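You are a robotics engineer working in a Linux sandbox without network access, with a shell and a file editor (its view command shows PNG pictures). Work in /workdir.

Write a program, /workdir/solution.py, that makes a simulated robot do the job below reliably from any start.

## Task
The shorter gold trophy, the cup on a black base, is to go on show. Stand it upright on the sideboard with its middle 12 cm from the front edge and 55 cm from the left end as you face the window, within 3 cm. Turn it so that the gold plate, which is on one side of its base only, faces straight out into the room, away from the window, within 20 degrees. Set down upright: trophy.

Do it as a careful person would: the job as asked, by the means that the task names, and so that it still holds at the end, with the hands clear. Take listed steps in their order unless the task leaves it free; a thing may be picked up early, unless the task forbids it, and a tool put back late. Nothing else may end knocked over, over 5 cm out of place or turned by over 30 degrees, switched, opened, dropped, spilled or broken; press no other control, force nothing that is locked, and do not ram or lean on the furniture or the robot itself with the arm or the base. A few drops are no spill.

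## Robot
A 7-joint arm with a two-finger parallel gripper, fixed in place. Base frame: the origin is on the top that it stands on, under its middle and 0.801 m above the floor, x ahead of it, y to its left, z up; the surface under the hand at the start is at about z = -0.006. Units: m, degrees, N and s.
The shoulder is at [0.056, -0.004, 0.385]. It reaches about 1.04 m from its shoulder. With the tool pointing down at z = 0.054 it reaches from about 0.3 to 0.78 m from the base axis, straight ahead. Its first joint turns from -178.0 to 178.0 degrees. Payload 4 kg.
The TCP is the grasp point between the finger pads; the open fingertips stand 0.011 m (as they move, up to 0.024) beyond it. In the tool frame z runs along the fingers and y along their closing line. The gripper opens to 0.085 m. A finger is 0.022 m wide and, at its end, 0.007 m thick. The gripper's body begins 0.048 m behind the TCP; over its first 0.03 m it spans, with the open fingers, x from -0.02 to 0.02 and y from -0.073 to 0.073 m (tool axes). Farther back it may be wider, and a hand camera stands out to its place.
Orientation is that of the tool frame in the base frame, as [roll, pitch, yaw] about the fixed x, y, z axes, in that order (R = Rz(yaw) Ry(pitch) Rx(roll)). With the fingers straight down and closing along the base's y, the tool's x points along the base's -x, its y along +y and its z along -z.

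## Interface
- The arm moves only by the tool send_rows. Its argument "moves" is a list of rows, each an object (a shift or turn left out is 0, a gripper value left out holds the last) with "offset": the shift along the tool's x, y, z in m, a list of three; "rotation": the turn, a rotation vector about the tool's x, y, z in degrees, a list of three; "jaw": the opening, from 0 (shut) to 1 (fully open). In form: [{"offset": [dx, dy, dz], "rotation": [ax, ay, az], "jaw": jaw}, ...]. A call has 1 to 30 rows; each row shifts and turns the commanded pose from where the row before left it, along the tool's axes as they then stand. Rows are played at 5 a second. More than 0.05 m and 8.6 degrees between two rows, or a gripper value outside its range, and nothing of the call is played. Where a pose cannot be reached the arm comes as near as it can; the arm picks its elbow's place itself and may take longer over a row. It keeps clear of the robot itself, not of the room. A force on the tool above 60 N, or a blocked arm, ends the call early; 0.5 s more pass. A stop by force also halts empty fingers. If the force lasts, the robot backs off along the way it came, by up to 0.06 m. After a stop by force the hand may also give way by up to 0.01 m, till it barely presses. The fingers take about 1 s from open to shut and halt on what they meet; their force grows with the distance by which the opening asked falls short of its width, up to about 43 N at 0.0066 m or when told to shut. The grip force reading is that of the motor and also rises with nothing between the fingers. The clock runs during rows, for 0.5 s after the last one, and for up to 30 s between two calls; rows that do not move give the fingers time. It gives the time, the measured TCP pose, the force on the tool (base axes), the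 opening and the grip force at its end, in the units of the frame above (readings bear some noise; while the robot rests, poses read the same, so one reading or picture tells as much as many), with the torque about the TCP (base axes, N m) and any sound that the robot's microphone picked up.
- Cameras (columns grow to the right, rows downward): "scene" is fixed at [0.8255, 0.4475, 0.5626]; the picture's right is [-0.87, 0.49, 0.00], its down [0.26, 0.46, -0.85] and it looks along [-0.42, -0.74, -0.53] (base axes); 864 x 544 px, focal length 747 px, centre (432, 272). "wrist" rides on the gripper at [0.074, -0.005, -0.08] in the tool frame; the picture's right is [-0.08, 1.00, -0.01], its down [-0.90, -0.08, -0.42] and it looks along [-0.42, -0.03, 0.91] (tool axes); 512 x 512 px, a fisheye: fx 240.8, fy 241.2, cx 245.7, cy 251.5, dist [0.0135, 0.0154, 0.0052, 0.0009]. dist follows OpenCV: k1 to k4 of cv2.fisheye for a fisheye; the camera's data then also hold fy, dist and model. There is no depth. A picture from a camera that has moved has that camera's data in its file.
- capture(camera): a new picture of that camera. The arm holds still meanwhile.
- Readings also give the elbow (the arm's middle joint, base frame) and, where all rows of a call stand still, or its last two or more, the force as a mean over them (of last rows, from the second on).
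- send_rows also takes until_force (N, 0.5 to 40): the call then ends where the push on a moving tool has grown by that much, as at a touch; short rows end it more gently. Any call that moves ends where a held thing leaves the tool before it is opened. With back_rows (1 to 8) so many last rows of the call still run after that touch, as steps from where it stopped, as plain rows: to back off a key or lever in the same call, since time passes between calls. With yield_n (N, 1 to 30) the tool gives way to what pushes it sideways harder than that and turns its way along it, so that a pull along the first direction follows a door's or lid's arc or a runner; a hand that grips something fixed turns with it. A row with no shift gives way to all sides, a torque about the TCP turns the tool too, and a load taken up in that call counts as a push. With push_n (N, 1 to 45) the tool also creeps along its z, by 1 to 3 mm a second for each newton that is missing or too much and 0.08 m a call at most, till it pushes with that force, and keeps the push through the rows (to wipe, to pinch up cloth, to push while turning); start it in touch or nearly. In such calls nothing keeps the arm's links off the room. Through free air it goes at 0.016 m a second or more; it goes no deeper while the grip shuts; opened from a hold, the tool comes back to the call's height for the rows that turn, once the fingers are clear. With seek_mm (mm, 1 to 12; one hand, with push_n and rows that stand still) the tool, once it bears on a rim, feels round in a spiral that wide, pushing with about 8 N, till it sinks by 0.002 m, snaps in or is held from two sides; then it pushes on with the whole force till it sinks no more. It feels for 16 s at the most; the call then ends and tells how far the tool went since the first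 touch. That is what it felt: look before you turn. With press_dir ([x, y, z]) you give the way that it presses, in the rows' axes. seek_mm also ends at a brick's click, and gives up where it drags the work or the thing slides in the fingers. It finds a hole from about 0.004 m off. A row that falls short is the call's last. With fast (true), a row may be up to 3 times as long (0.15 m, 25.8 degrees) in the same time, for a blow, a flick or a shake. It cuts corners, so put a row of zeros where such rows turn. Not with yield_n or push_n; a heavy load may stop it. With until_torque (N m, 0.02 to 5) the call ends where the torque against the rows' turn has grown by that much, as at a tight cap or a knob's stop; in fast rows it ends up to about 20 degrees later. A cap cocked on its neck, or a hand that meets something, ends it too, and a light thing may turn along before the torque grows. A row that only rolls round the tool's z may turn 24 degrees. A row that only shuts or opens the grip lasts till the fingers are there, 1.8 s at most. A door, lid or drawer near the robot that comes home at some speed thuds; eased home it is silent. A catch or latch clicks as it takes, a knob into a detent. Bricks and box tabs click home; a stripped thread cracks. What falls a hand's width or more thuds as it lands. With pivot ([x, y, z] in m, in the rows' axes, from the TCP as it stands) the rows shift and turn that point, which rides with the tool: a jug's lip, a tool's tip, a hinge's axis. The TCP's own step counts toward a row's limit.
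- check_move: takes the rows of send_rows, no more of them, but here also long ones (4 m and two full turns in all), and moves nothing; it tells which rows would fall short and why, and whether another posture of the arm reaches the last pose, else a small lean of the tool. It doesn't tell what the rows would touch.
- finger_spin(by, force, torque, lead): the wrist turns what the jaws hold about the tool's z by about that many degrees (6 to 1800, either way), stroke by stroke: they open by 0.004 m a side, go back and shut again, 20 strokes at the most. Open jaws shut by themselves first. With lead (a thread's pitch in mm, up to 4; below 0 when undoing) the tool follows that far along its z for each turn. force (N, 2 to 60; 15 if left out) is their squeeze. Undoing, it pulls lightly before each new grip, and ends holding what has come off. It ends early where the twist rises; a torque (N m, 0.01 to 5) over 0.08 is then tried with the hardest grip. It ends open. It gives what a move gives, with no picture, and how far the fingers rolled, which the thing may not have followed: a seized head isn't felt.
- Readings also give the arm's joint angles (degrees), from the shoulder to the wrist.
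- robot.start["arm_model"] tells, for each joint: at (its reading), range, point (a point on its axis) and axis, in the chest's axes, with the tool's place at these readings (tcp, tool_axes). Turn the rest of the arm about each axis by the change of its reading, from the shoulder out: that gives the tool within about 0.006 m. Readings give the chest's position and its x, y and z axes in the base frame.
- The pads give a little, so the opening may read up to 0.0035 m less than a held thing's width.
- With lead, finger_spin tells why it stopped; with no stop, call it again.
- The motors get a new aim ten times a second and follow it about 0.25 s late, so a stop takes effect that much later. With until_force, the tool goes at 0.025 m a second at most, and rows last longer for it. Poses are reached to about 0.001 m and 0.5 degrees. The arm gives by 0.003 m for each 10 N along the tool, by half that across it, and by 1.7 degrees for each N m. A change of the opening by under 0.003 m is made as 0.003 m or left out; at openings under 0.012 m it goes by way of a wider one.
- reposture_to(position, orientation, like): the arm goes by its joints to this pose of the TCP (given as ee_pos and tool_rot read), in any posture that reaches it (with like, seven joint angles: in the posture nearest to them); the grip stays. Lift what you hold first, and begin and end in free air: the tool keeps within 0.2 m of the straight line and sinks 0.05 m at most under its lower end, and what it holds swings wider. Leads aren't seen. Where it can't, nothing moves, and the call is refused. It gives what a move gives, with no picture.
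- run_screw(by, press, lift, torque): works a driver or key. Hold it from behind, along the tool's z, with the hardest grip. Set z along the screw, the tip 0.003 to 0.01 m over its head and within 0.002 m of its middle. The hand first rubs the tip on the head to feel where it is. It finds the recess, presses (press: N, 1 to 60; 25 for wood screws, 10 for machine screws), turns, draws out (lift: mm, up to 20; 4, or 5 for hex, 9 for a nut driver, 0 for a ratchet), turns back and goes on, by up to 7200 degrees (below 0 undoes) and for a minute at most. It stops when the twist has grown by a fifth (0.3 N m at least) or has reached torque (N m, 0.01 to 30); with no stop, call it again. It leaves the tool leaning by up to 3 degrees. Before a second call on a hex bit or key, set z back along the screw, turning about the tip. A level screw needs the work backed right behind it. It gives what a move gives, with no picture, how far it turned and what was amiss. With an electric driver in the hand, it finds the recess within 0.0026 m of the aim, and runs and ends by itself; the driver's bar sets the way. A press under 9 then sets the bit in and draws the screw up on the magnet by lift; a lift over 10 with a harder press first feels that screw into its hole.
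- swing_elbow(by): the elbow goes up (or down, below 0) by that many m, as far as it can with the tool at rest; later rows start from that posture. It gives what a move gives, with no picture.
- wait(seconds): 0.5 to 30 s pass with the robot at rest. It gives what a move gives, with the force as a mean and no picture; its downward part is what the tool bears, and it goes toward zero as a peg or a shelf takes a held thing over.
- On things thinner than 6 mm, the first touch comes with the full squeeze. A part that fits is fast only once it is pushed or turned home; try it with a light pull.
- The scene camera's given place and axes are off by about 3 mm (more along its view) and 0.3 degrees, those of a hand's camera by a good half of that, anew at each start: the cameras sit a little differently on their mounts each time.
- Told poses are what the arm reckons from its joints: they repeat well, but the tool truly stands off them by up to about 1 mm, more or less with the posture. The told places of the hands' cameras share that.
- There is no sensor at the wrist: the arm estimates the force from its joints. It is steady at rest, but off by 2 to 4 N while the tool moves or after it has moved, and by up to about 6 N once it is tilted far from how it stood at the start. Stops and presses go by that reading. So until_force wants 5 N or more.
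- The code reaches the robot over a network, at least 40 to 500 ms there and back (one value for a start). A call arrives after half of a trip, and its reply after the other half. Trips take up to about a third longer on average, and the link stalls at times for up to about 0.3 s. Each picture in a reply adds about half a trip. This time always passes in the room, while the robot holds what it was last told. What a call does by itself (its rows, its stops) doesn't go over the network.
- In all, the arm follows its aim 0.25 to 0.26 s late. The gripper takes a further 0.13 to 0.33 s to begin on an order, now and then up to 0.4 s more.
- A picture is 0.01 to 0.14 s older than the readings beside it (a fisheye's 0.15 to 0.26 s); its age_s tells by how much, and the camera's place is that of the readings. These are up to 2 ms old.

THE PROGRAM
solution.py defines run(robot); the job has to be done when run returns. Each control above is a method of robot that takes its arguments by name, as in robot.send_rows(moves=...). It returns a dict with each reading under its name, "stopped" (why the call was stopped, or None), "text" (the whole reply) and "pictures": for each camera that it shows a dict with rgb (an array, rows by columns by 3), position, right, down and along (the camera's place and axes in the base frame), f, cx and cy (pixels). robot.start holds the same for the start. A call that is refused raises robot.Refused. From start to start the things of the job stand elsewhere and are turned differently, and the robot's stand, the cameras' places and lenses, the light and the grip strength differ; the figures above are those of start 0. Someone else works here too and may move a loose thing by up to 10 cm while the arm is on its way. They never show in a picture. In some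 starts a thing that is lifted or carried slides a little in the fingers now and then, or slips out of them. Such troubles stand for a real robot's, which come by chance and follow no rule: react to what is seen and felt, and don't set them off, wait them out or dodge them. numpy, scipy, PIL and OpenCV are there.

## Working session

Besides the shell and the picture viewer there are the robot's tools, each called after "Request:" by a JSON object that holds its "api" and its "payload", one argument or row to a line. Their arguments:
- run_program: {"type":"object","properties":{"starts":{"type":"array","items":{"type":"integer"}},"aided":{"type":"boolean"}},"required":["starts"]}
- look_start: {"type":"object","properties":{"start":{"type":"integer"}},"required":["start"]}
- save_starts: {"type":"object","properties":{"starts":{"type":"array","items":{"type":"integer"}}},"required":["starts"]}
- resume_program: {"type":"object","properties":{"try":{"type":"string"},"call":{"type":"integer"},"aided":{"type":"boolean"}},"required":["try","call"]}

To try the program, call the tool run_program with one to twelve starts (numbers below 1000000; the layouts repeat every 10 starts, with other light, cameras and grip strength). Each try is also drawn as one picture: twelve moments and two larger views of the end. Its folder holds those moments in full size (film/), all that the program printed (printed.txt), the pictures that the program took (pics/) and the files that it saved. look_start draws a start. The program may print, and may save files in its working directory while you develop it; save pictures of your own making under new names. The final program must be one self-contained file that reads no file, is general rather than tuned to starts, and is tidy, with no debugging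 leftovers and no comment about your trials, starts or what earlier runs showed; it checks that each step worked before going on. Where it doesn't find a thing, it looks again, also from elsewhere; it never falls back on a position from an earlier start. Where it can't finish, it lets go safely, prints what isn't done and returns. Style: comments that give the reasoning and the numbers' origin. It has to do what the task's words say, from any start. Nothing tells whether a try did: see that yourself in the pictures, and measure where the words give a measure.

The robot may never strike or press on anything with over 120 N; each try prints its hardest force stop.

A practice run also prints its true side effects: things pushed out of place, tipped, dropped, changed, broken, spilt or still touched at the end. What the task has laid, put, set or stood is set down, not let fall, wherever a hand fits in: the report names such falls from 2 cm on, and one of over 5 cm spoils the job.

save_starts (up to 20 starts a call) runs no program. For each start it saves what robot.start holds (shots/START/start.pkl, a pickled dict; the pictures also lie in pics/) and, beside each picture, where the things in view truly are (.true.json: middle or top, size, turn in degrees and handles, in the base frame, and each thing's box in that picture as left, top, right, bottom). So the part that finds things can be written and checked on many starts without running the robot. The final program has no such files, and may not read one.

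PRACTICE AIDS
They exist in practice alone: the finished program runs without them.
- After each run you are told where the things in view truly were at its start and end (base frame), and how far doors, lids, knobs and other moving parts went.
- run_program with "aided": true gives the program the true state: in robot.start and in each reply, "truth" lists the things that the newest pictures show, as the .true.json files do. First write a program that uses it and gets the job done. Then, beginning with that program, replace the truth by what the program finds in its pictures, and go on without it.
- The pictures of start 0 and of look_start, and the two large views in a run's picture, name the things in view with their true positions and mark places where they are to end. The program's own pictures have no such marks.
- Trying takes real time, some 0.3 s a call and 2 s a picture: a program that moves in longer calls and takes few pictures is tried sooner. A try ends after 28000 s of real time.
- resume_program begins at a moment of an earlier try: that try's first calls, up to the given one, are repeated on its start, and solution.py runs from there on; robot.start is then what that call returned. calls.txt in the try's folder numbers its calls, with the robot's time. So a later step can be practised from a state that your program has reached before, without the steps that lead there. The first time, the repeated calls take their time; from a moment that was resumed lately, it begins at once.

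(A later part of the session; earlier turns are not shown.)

```bash
cd /workdir && wc -l src/*.py && cat src/a_vision.py
```

```text
   519 src/a_vision.py
   128 src/b_arm.py
   452 src/c_job.py
  1099 src/core.py
    44 src/dev.py
    24 src/stress.py
    28 src/topple.py
  2294 total
"""Put the shorter gold trophy on show on the sideboard, its plate toward the room.

The hand camera measures the sideboard's front edge, left end and height, and
finds the trophy by fitting its outline. The hand takes the cup by the rim from
above, so that the base hangs under the grip and the wrist can turn it. It is
carried just clear of the top, set down by touch and checked in new pictures.

Units are metres, degrees and newtons, in the robot's base frame.
"""
import itertools

import cv2
import numpy as np
from scipy import ndimage
from scipy.optimize import least_squares
from scipy.spatial import cKDTree
from scipy.spatial.transform import Rotation

# The task's measures. Half of each tolerance is kept back for measuring error.
FROM_FRONT, FROM_END = 0.12, 0.55
PLACE_TOLERANCE, TURN_TOLERANCE = 0.015, 10.0

# From the sideboard's front edge to the upstand on the wall, read off pictures.
BOARD_DEPTH = 0.455

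# The trophy's shape in parts of its height, read off pictures. Its size varies,
# so the height is fitted, beginning from these guesses.
HEIGHT_GUESSES = (0.175, 0.195, 0.215)
BASE_HALF, BASE_TOP = 0.138, 0.195
RIM_LEVEL, RIM_RADIUS = 0.98, 0.174
CUP_LEVELS = (BASE_TOP, 0.28, 0.46, 0.63, 0.83, RIM_LEVEL, 1.0)
CUP_RADII = (0.092, 0.032, 0.038, 0.095, 0.118, RIM_RADIUS, 0.157)
PLATE_HALF_WIDTH, PLATE_HALF_HEIGHT = 0.10, 0.04
# A cylinder that holds the taller trophy with its flame, and that cup's height.
TALL_RADIUS, TALL_HEIGHT, TALL_CUP = 0.04, 0.36, 0.22

FULL_OPENING = 0.085
UP = np.array([0.0, 0.0, 1.0])


class CannotFinish(Exception):
    """The job cannot go on; the message says why."""


# ------------------------------------------------------------------ geometry

def wrap(angle, period=360.0):
    """The equivalent angle nearest to zero."""
    return (angle + period / 2) % period - period / 2


def level(angle):
    """Level unit vector(s) with the given bearing."""
    a = np.radians(angle)
    return np.stack([np.cos(a), np.sin(a), np.zeros_like(a)], -1)


def bearing(vector):
    return np.degrees(np.arctan2(vector[..., 1], vector[..., 0]))


def length(vector):
    return np.linalg.norm(vector, axis=-1)


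def unit(vector):
    return vector / np.maximum(length(vector), 1e-12)[..., None]


def ramp(value, zero, one):
    """A soft threshold."""
    return np.clip((value - zero) / (one - zero), 0.0, 1.0)


def combinations(*ranges):
    """Every combination of the ranges' values, one to a row."""
    return np.stack(np.meshgrid(*ranges, indexing="ij"), -1).reshape(-1, len(ranges)).astype(float)


# A pose is [x, y, z, heading, tilt_x, tilt_y]: a turn about the vertical, then a
# tilt given as a level rotation vector. Headings are not wrapped, so the way from
# one pose to another says which way round to turn. A trophy's pose is that of the
# middle of its underside, and has its height as a seventh number.
X, Y, Z, HEADING, TILT_X, TILT_Y, HEIGHT = range(7)


def axes_of(pose):
    """Rotation matrices of one pose or of an array of poses."""
    flat = np.reshape(pose, (-1, np.shape(pose)[-1]))
    tilt = Rotation.from_rotvec(np.c_[flat[:, [TILT_X, TILT_Y]], np.zeros(len(flat))], degrees=True)
    turn = Rotation.from_rotvec(np.outer(flat[:, HEADING], UP), degrees=True)
    return (tilt * turn).as_matrix().reshape(np.shape(pose)[:-1] + (3, 3))


def pose_of(position, axes, heading_near):
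    """The pose with these axes whose heading is nearest to `heading_near`."""
    hinge = np.cross(UP, axes[:, 2])
    tilt = unit(hinge) * np.degrees(np.arctan2(length(hinge), axes[2, 2]))
    heading = bearing(Rotation.from_rotvec(-tilt, degrees=True).apply(axes[:, 0]))
    return np.r_[position, heading_near + wrap(heading - heading_near), tilt[:2]]


def tool_axes(pose):
    """An untilted hand points down, with its camera on the side of its heading."""
    return axes_of(pose) * [1, -1, -1]


# ------------------------------------------------------------------ pictures

class View:
    """A picture with its camera model and the colour measures used on it."""

    def __init__(self, picture, hand=None, opening=None):
        self.lens = picture
        self.origin = np.array(picture["position"], float)
        self.axes = np.array([picture[k] for k in ("right", "down", "along")], float).T
        rgb = cv2.GaussianBlur(np.asarray(picture["rgb"], np.float32), (0, 0), 0.6)
        self.field = np.ones(rgb.shape[:2], np.uint8)
        if hand is not None:
            self.mask_hand(hand, opening)
        inside = self.field > 0
        # Ratios, taken against the picture's own middle values, cancel exposure and
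        # colour cast. The 10 added keeps the grain of black things from looking coloured.
        self.light = rgb.mean(2) / np.median(rgb.mean(2)[inside])
        self.yellow = np.log((rgb[..., :2].mean(2) + 10) / (rgb[..., 2] + 10))
        self.yellow -= np.percentile(self.yellow[inside], 70)
        self.gold = ramp(self.yellow, 0.12, 0.36)
        self.black = ramp(self.light, 0.7, 0.45) * (1 - self.gold)
        # The gripper has no gold on it: a gold patch in its place is the cup, between the fingers.
        cup = ndimage.binary_opening((self.gold > 0.7) & (self.light > 0.15), iterations=3)
        self.usable = np.uint8(inside | ndimage.binary_dilation(cup, iterations=7))

    def mask_hand(self, hand, opening):
        """Leave out the fisheye's dark border, beyond 63 degrees, and the gripper."""
        border = self.pixels(level(np.arange(0, 360, 5)) * np.tan(np.radians(63)) + UP)
        self.field[:] = 0
        cv2.fillConvexPoly(self.field, np.int32(border.round()), 1)
        half = opening / 2
        tip = 0.011 + 0.3 * (FULL_OPENING - opening)  # the tips advance as they shut
        # Boxes in the tool frame as half depth, y range and z range: pad, knuckle, link, body.
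        boxes = [(0.012, (half - 0.002, half + 0.012), (-0.03, tip)),
                 (0.016, (half - 0.003, half + 0.032), (-0.05, tip - 0.041)),
                 (0.02, (half - 0.016, 0.075), (-0.075, -0.048)),
                 (0.038, (0.0, 0.075), (-0.09, -0.066))]
        for (depth, ys, zs), side in itertools.product(boxes, (1, -1)):
            box = combinations(np.linspace(-depth, depth, 3), side * np.linspace(*ys, 5), np.linspace(*zs, 5))
            corners = self.project(hand[:3] + box @ tool_axes(hand).T)
            cv2.fillConvexPoly(self.field, cv2.convexHull(np.int32(corners.round())), 0)

    def pixels(self, local):
        """Pixels of points that are given in the camera's own axes."""
        lens = self.lens
        if lens.get("model") == "fisheye":
            off_axis = np.maximum(length(local[..., :2]), 1e-9)
            angle = np.arctan2(off_axis, local[..., 2])
            scale = angle * np.polyval([*lens["dist"][::-1], 1.0], angle ** 2) / off_axis
        else:
            scale = 1 / np.maximum(local[..., 2], 1e-6)
        focal = [lens["f"], lens.get("fy", lens["f"])]
        return local[..., :2] * scale[..., None] * focal + [lens["cx"] - 0.5, lens["cy"] - 0.5]

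    def project(self, points):
        return self.pixels((points - self.origin) @ self.axes)

    def sample(self, image, pixels):
        """Values of `image` at the pixels; NaN where the picture shows nothing of use."""
        where = [pixels[..., 1], pixels[..., 0]]
        seen = ndimage.map_coordinates(self.usable, where, order=0)
        return np.where(seen, ndimage.map_coordinates(image, where, order=1), np.nan)

    def read(self, image, points):
        return self.sample(image, self.project(points))


def known_mean(values, axis=-1, at_least=0.5):
    """Mean of the values that are not NaN; 0 where too small a share is known."""
    known = np.isfinite(values)
    mean = np.nansum(values, axis) / np.maximum(known.sum(axis), 1)
    return np.where(known.mean(axis) >= at_least, mean, 0.0)


# ------------------------------------------------------------- the sideboard

class Board:
    """The sideboard's top: `along` runs to its left end and `out` into the room."""

    def __init__(self, heading, front=0.0, end=0.0, top=0.0):
        self.heading, self.front, self.end, self.top = heading, front, end, top
        self.along, self.out = level(heading), level(heading + 90)

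    def point(self, ahead, behind_front, above=0.0):
        """The point `ahead` of the robot along the sideboard and so far behind its edge."""
        return (np.multiply.outer(ahead, self.along) + (self.top + above) * UP
                + np.multiply.outer(self.front - behind_front, self.out))

    def behind_front(self, points):
        return self.front - points @ self.out

    def goal(self):
        return self.point(self.end - FROM_END, FROM_FRONT)


def room_heading(views):
    """The bearing, up to quarter turns, shared by sideboard, window and floor tiles.

    Level lines keep their bearing when a picture is laid onto a level plane.
    """
    votes = np.zeros(180)
    steps = np.arange(-1.6, 1.6, 0.005)
    for view in views:
        plane = view.origin + combinations(steps, steps, [-1.0])
        flat = np.log(view.read(view.light, plane).reshape(len(steps), -1) + 0.1)
        dx, dy = (ndimage.gaussian_filter(flat, 1.5, order=order) for order in ((1, 0), (0, 1)))
        known = np.isfinite(dx + dy)
        votes += np.histogram(np.degrees(np.arctan2(dy, dx))[known] % 90, 180, (0, 90),
                              weights=ramp(np.hypot(dx, dy)[known], 0.004, 0.03))[0]
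    return (np.argmax(ndimage.gaussian_filter1d(votes, 2, mode="wrap")) + 0.5) / 2


def top_edge(view, starts, outward, reach):
    """Points of the straight edge at which the top ends, going `outward` from `starts`.

    The wood is yellower than floor and wall. Shadows hardly change that, and gold
    and black things are left out. Returns no points if there is no such edge.
    """
    pitch = 0.002
    steps = np.arange(0.0, reach, pitch)
    plane = starts[:, None] + steps[:, None] * outward
    yellow = view.read(view.yellow, plane)
    yellow[view.read(ndimage.maximum_filter(view.gold + (view.light < 0.4), 3), plane) > 0.6] = np.nan

    def fall(cells):
        padded = np.pad(yellow, ((0, 0), (cells, cells)), constant_values=np.nan)
        window = np.lib.stride_tricks.sliding_window_view(padded, 2 * cells + 1, axis=1)
        return known_mean(window[..., :cells] - window[..., :cells:-1])

    # A vote among slightly slanted lines finds the edge; capping each vote lets a
    # long faint edge win over a short strong one.
    wide, narrow = fall(20), fall(5)
    votes = np.clip(wide, -0.08, 0.08) + np.clip(narrow, -0.08, 0.08)
    rows = np.arange(len(starts))[:, None]
    offsets = length(starts - starts[0])[:, None] / pitch
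    lines = np.concatenate([np.arange(len(steps)) + np.int32(np.round(slant * (offsets - offsets.mean())))
                            for slant in np.linspace(-0.06, 0.06, 25)], axis=1).clip(0, len(steps) - 1)
    line = lines[:, [np.argmax(votes[rows, lines].mean(0))]]
    near = (line + np.arange(-7, 8)).clip(0, len(steps) - 1)
    peak = narrow[rows, near].max(1)
    weight = np.maximum(narrow[rows, near] - 0.5 * peak[:, None], 1e-9)
    found = (peak > 0.025) & (wide[rows, line][:, 0] > 0.025)
    points = starts + np.outer((weight * steps[near]).sum(1) / weight.sum(1), outward)
    return points[found] if found.mean() > 0.3 else points[:0]


def front_points(view, board):
    """The robot stands on the top, so the front edge is sought outward from its own line."""
    starts = np.outer(np.arange(0.25, 1.0, 0.005), board.along) - 0.02 * board.out + board.top * UP
    return top_edge(view, starts, board.out, BOARD_DEPTH)


def end_points(view, board):
    """The left end is sought in the bare strip along the front edge."""
    return top_edge(view, board.point(0.75, np.arange(0.015, 0.105, 0.002)), board.along, 0.85)


def fit_board(views, rough):
    """The Board that explains the edges in all views, or None if they do not agree on one.

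    Seen from different places, the edges coincide only at the top's true height.
    """
    fronts = [(view.origin, front_points(view, rough)) for view in views]
    ends = [(view.origin, end_points(view, rough)) for view in views]

    def misses(sightings, normal, offset, top):
        """For each view, the angles (rad) by which its edge points miss the edge."""
        return [unit(points - eye) @ unit((eye[Z] - top) * normal + (offset - eye @ normal) * UP)
                for eye, points in sightings if len(points)]

    def both_misses(values):
        board = Board(*values)
        return misses(fronts, board.out, board.front, board.top), misses(ends, board.along, board.end, board.top)

    best, most = None, 0
    for _, points in ends:
        if len(points):
            guess = [rough.heading, rough.front, np.median(points @ rough.along), rough.top]
            values = least_squares(lambda v: np.concatenate(sum(both_misses(v), [])), guess,
                                   loss="cauchy", f_scale=0.004, x_scale=[100, 1, 1, 1]).x
            # A view agrees within 0.009 rad, two pixels. The top is within about 1 cm of z = 0.
            agreeing = [sum(np.median(np.abs(m)) < 0.009 for m in edge) for edge in both_misses(values)]
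            if min(agreeing) >= 2 and abs(values[3]) < 0.025 and sum(agreeing) > most:
                best, most = Board(*values), sum(agreeing)
    return best


def low_obstacles(views, board):
    """Points of the top under black things wider than the trophy's base, like the disc player."""
    ahead, behind = np.meshgrid(np.arange(0.0, board.end, 0.01), np.arange(0.0, BOARD_DEPTH, 0.01))
    plane = board.point(ahead, behind)
    black = np.fmin.reduce([view.read(view.black, plane) for view in views]) > 0.5
    return plane[ndimage.binary_opening(black, np.ones((10, 10)))]


# -------------------------------------------------------------- the trophies

def cup_likeness(view, feet, height):
    """How gold a cup standing at each of `feet` looks, and how black its base, from 0 to 1."""
    toward = bearing(view.origin - feet)[:, None]

    def ring(image, radius, height_share, angles):
        points = feet[:, None] + height * (radius * level(toward + angles) + height_share * UP)
        return known_mean(view.read(image, points))

    axis = feet[:, None] + height * np.outer(np.linspace(0.22, 0.95, 12), UP)
    gold = (known_mean(view.read(view.gold, axis), at_least=0.6)
            * (1 + ring(view.gold, 0.12, RIM_LEVEL, np.arange(0, 360, 45))) / 2
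            * (1 - 0.5 * ring(view.gold, 0.22, RIM_LEVEL, np.arange(90, 271, 45)))
            * (1 - 0.8 * ring(view.gold, 0.15, 0.3, np.array([-90, -60, 60, 90]))))
    return gold, ring(view.black, 0.12, 0.16, np.arange(-100, 101, 20))


def behind_or_before_cup(eye, points):
    """Whether the lines of sight through the points meet the cup (trophy's axes and units)."""
    rays = points - eye
    # Each line is tried where it crosses the cup's levels and where it is nearest to the axis.
    crossings = (np.union1d(np.linspace(BASE_TOP, 1.0, 30), CUP_LEVELS) - eye[Z]) / (rays[:, [Z]] - 1e-12)
    nearest = -(rays[:, :2] @ eye[:2]) / (length(rays[:, :2]) ** 2 + 1e-12)
    tried = eye + rays[:, None] * np.c_[crossings, nearest][..., None]
    return (length(tried[..., :2]) < np.interp(tried[..., Z].round(6), CUP_LEVELS, CUP_RADII, 0, 0)).any(1)


def outline(eye):
    """The trophy's outline from `eye`: points, tangents, outward directions and which are gold."""
    parts = []
    for ring, spacing in ((0, 24), (-2, 10), (-1, 10)):  # the cup's foot, rim and lip
        for angle in np.arange(0, 360, spacing):
            parts.append((CUP_RADII[ring] * level(angle) + CUP_LEVELS[ring] * UP, level(angle + 90), level(angle), True))
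    # From steeply above, the cup's flanks mirror the top and show no clear edge.
    for share in np.linspace(0.42, 0.92, 11) if unit(eye - 0.6 * UP)[Z] < 0.8 else ():
        radius, above = np.interp([share, share + 0.001], CUP_LEVELS, CUP_RADII)
        flare = (above - radius) / 0.001
        # A line of sight grazes a cone at this cosine of the angle round from the eye.
        grazing = (radius + flare * (eye[Z] - share)) / max(length(eye[:2]), 1e-9)
        for side in (1, -1) if abs(grazing) < 1 else ():
            out = level(bearing(eye) + side * np.degrees(np.arccos(grazing)))
            parts.append((radius * out + share * UP, flare * out + UP, out, True))
    middle, half = BASE_TOP / 2 * UP, np.array([BASE_HALF, BASE_HALF, BASE_TOP / 2])
    for shown, hidden in itertools.permutations(np.r_[np.eye(3), -np.eye(3)], 2):
        edge = middle + (shown + hidden) * half
        if shown @ hidden == 0 and shown @ (eye - edge) > 0 > hidden @ (eye - edge):
            tangent = np.cross(shown, hidden)
            parts += [(edge + share * tangent * half, tangent, unit(shown + hidden), False)
                      for share in np.linspace(-0.8, 0.8, 4 if tangent[Z] else 10)]
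    points, tangents, outward, gold = (np.array(column) for column in zip(*parts))
    across = unit(np.cross(points - eye, tangents))
    across *= np.sign((across * outward).sum(1))[:, None]
    free = ~behind_or_before_cup(eye, points + 0.003 * across) & ~behind_or_before_cup(eye, points + 0.02 * across)
    free &= gold | ~behind_or_before_cup(eye, points - 0.02 * across)
    return points[free], tangents[free], across[free], gold[free]


def on_trophy(trophy, points):
    """Base-frame places of points that are given in the trophy's axes and units."""
    return trophy[:3] + trophy[HEIGHT] * points @ axes_of(trophy).T


def eye_from(trophy, view):
    return (view.origin - trophy[:3]) @ axes_of(trophy) / trophy[HEIGHT]


def rim_of(trophy):
    return on_trophy(trophy, RIM_LEVEL * UP)


def upright_under(rim, heading, height):
    return np.r_[rim - RIM_LEVEL * height * UP, heading, 0, 0, height]


STANDING = [X, Y, HEADING, HEIGHT]         # upright on the known top, of unknown size
LYING = [X, Y, HEADING, TILT_X, TILT_Y]    # of known size, on its side
HELD = [X, Y, Z, HEADING, TILT_X, TILT_Y]  # of known size, free in the air


def fit_trophy(view, guess, free):
    """Draw the outline onto the picture's edges by changing the `free` numbers of the pose.

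    Returns the pose, and the shares of the cup's and the base's outline that lie on edges.
    """
    trophy = np.array(guess, float)
    nudges = np.diag([0.001, 0.001, 0.001, 1.0, 0.3, 0.3, 0.001])[free]
    for search in (0.012, 0.009, 0.007, 0.005, 0.004, 0.003, 0.003):
        points, tangents, outward, gold = outline(eye_from(trophy, view))
        pixels = view.project(on_trophy(trophy, points))
        normals = unit(view.project(on_trophy(trophy, points + 0.01 * tangents)) - pixels)[:, ::-1] * [1, -1]
        shift = view.project(on_trophy(trophy, points + search / trophy[HEIGHT] * outward)) - pixels
        reach = (shift * normals).sum(1)
        normals *= np.sign(reach)[:, None]
        offsets = np.outer(np.maximum(np.abs(reach), 2.5), np.linspace(-1, 1, 41))

        def beside(image, distance):
            return view.sample(image, pixels[:, None] + (offsets + distance)[..., None] * normals[:, None])

        # The cup ends where the yellow falls, the base where the black gives way to light.
        cup_edge = (beside(view.yellow, -1) - beside(view.yellow, 1)) * beside(view.gold, -2) * (1 - beside(view.gold, 3))
        base_edge = (np.log((beside(view.light, 1) + 0.1) / (beside(view.light, -1) + 0.1))
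                     * beside(view.black, -2) * (1 - beside(view.gold, 2)))
        strength = np.where(gold[:, None], cup_edge, base_edge)
        seen = np.isfinite(strength[:, 20])
        strength = np.nan_to_num(strength) * (1 - 0.4 * np.linspace(-1, 1, 41) ** 2)
        miss = offsets[np.arange(len(points)), strength.argmax(1)]
        found = seen & (strength.max(1) > 0.06)
        if found.sum() < 15:
            return trophy, 0.0, 0.0
        slopes = np.stack([((view.project(on_trophy(trophy + nudge, points)) - pixels) * normals).sum(1)
                           for nudge in nudges], 1)
        step = np.zeros(len(free))
        for _ in range(4):
            weight = found / (1 + ((miss - slopes @ step) / (0.3 * offsets[:, -1])) ** 2)
            step = np.linalg.solve(slopes.T * weight @ slopes + 0.02 * np.eye(len(free)), slopes.T @ (weight * miss))
        trophy += step @ nudges
    on_edge = found & (np.abs(miss - slopes @ step) < 0.4 * offsets[:, -1])
    # A part that is mostly hidden counts as mostly unconfirmed.
    cup, base = (on_edge[part].sum() / max(seen[part].sum(), 0.7 * part.sum(), 1)
                 for part in (points[:, Z] > 0.3, points[:, Z] <= 0.3))
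    return trophy, cup, base


def convincing(cup, base):
    """Less is asked of the base, whose outline is lost in shadow and against the black disc player."""
    return cup > 0.55 and base > 0.35


def find_trophy(view, top):
    """The pose (heading up to quarter turns) of the gold cup on a black base, or None."""
    steps = np.arange(-1.1, 1.1, 0.004)
    feet = combinations(steps, steps, [top])
    feet = feet[view.read(view.gold, feet + 0.23 * HEIGHT_GUESSES[1] * UP) > 0.3]
    if not len(feet):
        return None
    scores = np.array([np.prod(cup_likeness(view, feet, height), 0) for height in HEIGHT_GUESSES])
    fits = []
    for _ in range(3):
        size, place = np.unravel_index(scores.argmax(), scores.shape)
        if scores[size, place] < 0.2:
            break
        for heading in (0, 22, 45, 67):
            trophy, cup, base = fit_trophy(view, np.r_[feet[place], heading, 0, 0, HEIGHT_GUESSES[size]], STANDING)
            if convincing(cup, base) and 0.15 < trophy[HEIGHT] < 0.24:
                fits.append((cup + base, trophy))
        scores[:, length(feet - feet[place]) < 0.025] = 0
    return max(fits, key=lambda fit: fit[0])[1] if fits else None


def find_fallen_trophy(view, board, height):
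    """The pose of the trophy if it lies on its side, on its rim and a side of its base; else None."""
    middles = board.point(*combinations(np.arange(0.2, board.end, 0.005), np.arange(0.0, BOARD_DEPTH, 0.005)).T,
                          above=height * (BASE_HALF + RIM_RADIUS) / 2)
    middles = middles[view.read(view.gold, middles) > 0.5]  # of the cup, at 0.7 of the height
    best, most = None, 0.4
    for toward in np.arange(0, 360, 4) if len(middles) else ():
        def share(image, levels, offsets):
            spots = combinations(np.subtract(levels, 0.7), offsets) @ level(np.array([toward, toward + 90]))
            return known_mean(view.read(image, middles[:, None] + height * spots))

        scores = (share(view.gold, np.linspace(0.25, 0.6, 6), [0]) * share(view.gold, (0.65, 0.8, 0.95), (-0.07, 0.07))
                  * share(view.black, (0.03, 0.17), (-0.1, 0, 0.1)) * (1 - share(view.gold, (0.35, 0.45), (-0.1, 0.1))))
        if scores.max() > most:
            most = scores.max()
            foot = middles[scores.argmax()] - 0.7 * height * level(toward)
            tilt = np.degrees(np.arccos(RIM_RADIUS - BASE_HALF)) * level(toward + 90)
            best = np.r_[foot[:2], board.top + BASE_HALF * height, toward, tilt[:2], height]
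    if best is None:
        return None
    trophy, cup, base = fit_trophy(view, best, LYING)
    return trophy if convincing(cup, base) else None


def find_tall_trophy(view, board, short):
    """Where the gold cup on a light base stands, or None."""
    feet = board.point(*combinations(np.arange(0.2, board.end, 0.003), np.arange(0.0, BOARD_DEPTH, 0.003)).T)
    feet = feet[view.read(view.gold, feet + 0.2 * TALL_CUP * UP) > 0.3]
    for share in (0.2, 0.5, 0.7, 0.9) if short is not None else ():
        stem = (feet + share * TALL_CUP * UP - short[:3]) @ axes_of(short) / short[HEIGHT]
        feet = feet[~behind_or_before_cup(eye_from(short, view), stem)]
    if not len(feet):
        return None
    gold, black = cup_likeness(view, feet, TALL_CUP)
    # The cup's foot, unlike the plate or the stem, is a gold disc about 3.5 cm wide.
    on_foot, round_foot = (known_mean(view.read(view.gold, feet[:, None] + 0.175 * TALL_CUP * UP
                                                + radius * level(np.arange(0, 360, 30))), at_least=0.9)
                           for radius in (0.012, 0.024))
    scores = gold * (1 - black) * (on_foot - round_foot)
    return feet[scores.argmax()] if scores.max() > 0.35 else None


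def plate_evidence(view, trophy):
    """For the base's sides at heading + 0, 90, 180, 270: up to +1 for the plate, to -1 for bare."""
    evidence = np.zeros(4)
    eye = eye_from(trophy, view)
    for side in range(4):
        normal = level(90 * side)
        middle = BASE_HALF * normal + BASE_TOP / 2 * UP
        line = middle + np.outer(np.linspace(-0.8, 0.8, 11) * PLATE_HALF_WIDTH, level(90 * side + 90))
        # Three lines along the plate, between two along the black margins under and over it.
        lines = on_trophy(trophy, line + np.outer([-1.7, -0.6, 0, 0.6, 1.7], PLATE_HALF_HEIGHT * UP)[:, None])
        light = view.read(view.light, lines).mean(1)
        if np.isfinite(light).all():
            # The plate is at least twice as light as its margin; a bare side is even.
            contrast = light[1:4].mean() / (min(light[0], light[4]) + 0.01)
            evidence[side] = (2 * ramp(contrast, 1.2, 1.8) - 1) * legibility(view.origin, view.lens["f"], trophy, side)
    return evidence


def legibility(eyes, focal, trophy, side):
    """How well, from 0 to 1, a plate on this side would show: not edge on, and some pixels high."""
    normal = level(trophy[HEADING] + 90 * side)
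    sight = eyes - trophy[:3] - trophy[HEIGHT] * (BASE_HALF * normal + BASE_TOP / 2 * UP)
    facing = unit(sight) @ normal
    pixels = facing * 2 * PLATE_HALF_HEIGHT * trophy[HEIGHT] * focal / length(sight)
    return ramp(facing, 0.28, 0.42) * ramp(pixels, 2.3, 4.0)
```

```bash
cd /workdir && cat src/b_arm.py
```

```text
# ------------------------------------------------------------------- the arm

def straight(start, end, step=0.04, turn=8.0):
    """Poses, one to a row, from `start` to `end`, easing in and out."""
    change = end - start
    rows = max(length(change[:3]) / step, (abs(change[HEADING]) + length(change[TILT_X:TILT_Y + 1])) / turn)
    pace = np.r_[0.3, 0.7, np.ones(max(int(np.ceil(rows)) - 2, 0)), 0.7, 0.3]
    return start + np.outer(pace.cumsum() / pace.sum(), change)


class Arm:
    """Moves the hand through poses, and keeps the elbow up, away from the window."""

    def __init__(self, robot):
        self.robot, self.reading = robot, robot.start
        model = robot.start["arm_model"]
        shoulder, elbow, wrist = (np.array(model["point"][joint]) for joint in (1, 3, 5))
        self.upper_arm, self.forearm = length(elbow - shoulder), length(wrist - elbow)
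        self.hand_length = length(model["tcp"] - wrist)
        self.shoulder = np.r_[model["point"][0][:2], shoulder[Z]] + robot.start["chest position"]
        self.first_view = View(robot.start["pictures"]["wrist"], self.pose, self.opening)
        self.camera_place = (self.first_view.origin - self.pose[:3]) @ tool_axes(self.pose)
        self.camera_axes = tool_axes(self.pose).T @ self.first_view.axes

    @property
    def pose(self):
        """The hand's pose; the joints tell which way round its heading is wound."""
        axes = Rotation.from_euler("xyz", self.reading["tool_rot"], degrees=True).as_matrix()
        joints = self.reading["joint angles"]
        return pose_of(self.reading["ee_pos"], axes * [1, -1, -1], joints[0] - joints[2] + joints[6])

    @property
    def opening(self):
        return self.reading["width"]

    def bends(self, poses):
        """Joints 4, 6 and 7 (elbow, wrist and roll) at these poses, with the elbow up."""
        axes = tool_axes(poses)
        fingers = axes[..., 2]
        to_wrist = poses[..., :3] - self.hand_length * fingers - self.shoulder
        a, b, c = self.upper_arm, self.forearm, length(to_wrist)
        elbow = np.arccos(np.clip((c * c - a * a - b * b) / (2 * a * b), -1, 1))
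        slope = np.arcsin(to_wrist[..., Z] / c) - np.arccos(np.clip((b * b + c * c - a * a) / (2 * b * c), -1, 1))
        forearm = level(bearing(to_wrist)) * np.cos(slope)[..., None] + UP * np.sin(slope)[..., None]
        hinge = unit(np.cross(forearm, fingers))
        roll = np.degrees(np.arctan2((axes[..., 0] * hinge).sum(-1), -(axes[..., 1] * hinge).sum(-1)))
        wound = poses[..., HEADING] - bearing(to_wrist)
        wrist = np.arccos(np.clip((forearm * fingers).sum(-1), -1, 1))
        return np.degrees(elbow), np.degrees(wrist), wound + wrap(roll - wound)

    def ease(self, poses):
        """Degrees left in the tightest joint before it nears its end, where the arm would swing its elbow out."""
        elbow, wrist, roll = self.bends(poses)
        return np.min([elbow - 25, 122 - elbow, wrist - 15, 100 - wrist, 135 - np.abs(roll)], 0)

    def eyes(self, poses):
        return poses[..., :3] + tool_axes(poses) @ self.camera_place

    def would_see(self, poses, points):
        """For each pose, whether the open hand's camera would show all the points."""
        local = (points - self.eyes(poses)[:, None]) @ tool_axes(poses) @ self.camera_axes
        view = self.first_view
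        return np.isfinite(view.sample(view.light, view.pixels(local))).all(1)

    def send(self, rows, **options):
        """Play the rows; False if they were stopped early."""
        for first in range(0, len(rows), 30):
            self.reading = self.robot.send_rows(moves=rows[first:first + 30], **options)
            if self.reading["stopped"]:
                return False
        return True

    def follow(self, poses, **options):
        """Move through the poses; False if stopped early."""
        poses = np.vstack([self.pose, poses])
        axes = tool_axes(poses)
        rows = [{"offset": ((poses[i + 1, :3] - poses[i, :3]) @ axes[i]).tolist(),
                 "rotation": Rotation.from_matrix(axes[i].T @ axes[i + 1]).as_rotvec(degrees=True).tolist()}
                for i in range(len(poses) - 1)]
        # Two still rows let the arm settle, as a picture is up to 0.26 s older than its pose.
        return self.send(rows + [{"offset": [0, 0, 0]}] * 2, **options)

    def feel_toward(self, pose, step=0.005, force=8):
        """Creep to the pose; False if something was touched on the way."""
        return self.follow(straight(self.pose, pose, step), until_force=force)

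    def glide(self, stations):
        """Pass the stations at about 5 cm and 25 degrees a second, so that what hangs from the hand does not swing."""
        stations = np.vstack([self.pose, stations])
        steps = np.diff(stations, axis=0)
        rows = np.r_[0, np.cumsum(np.maximum(length(steps[:, :3]) / 0.01, np.abs(steps[:, HEADING:]).sum(1) / 5))]
        eased = rows[-1] * (1 - np.cos(np.linspace(0, np.pi, int(1.3 * rows[-1]) + 5)[1:])) / 2
        return self.follow(np.stack([np.interp(eased, rows, column) for column in stations.T], 1))

    def travel(self, *stations):
        """Move through free air and check the arrival."""
        for station in stations:
            if not self.follow(straight(self.pose, station)):
                raise CannotFinish(f"the arm was stopped on its way ({self.reading['stopped']})")
            self.raise_elbow()
        if length(self.pose[:3] - stations[-1][:3]) > 0.02:
            raise CannotFinish("the arm did not reach where it was sent")

    def raise_elbow(self):
        """The elbow drifts sideways as the hand travels; bring it back over the line to the wrist."""
        pose, joints = self.pose, self.reading["joint angles"]
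        toward = bearing(pose[:3] - self.hand_length * tool_axes(pose)[:, 2] - self.shoulder)
        if abs((self.reading["elbow"] - self.shoulder) @ level(toward + 90)) > 0.06 and self.ease(pose) > 0:
            elbow, wrist, roll = self.bends(pose)
            like = [float(angle) for angle in (toward, abs(joints[1]), 0, elbow, joints[4], wrist, roll)]
            try:
                self.reading = self.robot.reposture_to(position=self.reading["ee_pos"],
                                                       orientation=self.reading["tool_rot"], like=like)
            except self.robot.Refused:
                self.reading = self.robot.swing_elbow(by=0.1)

    def set_opening(self, opening):
        """Move the fingers in steps, so that they do not flick the cup, and wait for them."""
        steps = np.linspace(min(self.opening, FULL_OPENING), opening, 4)[1:].tolist()
        self.send([{"jaw": step / FULL_OPENING} for step in steps + steps[-1:] * 3])

    def look(self):
        return View(self.robot.capture(camera="wrist")["pictures"]["wrist"], self.pose, self.opening)

    def look_from_room(self):
        return View(self.robot.capture(camera="scene")["pictures"]["scene"])
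```

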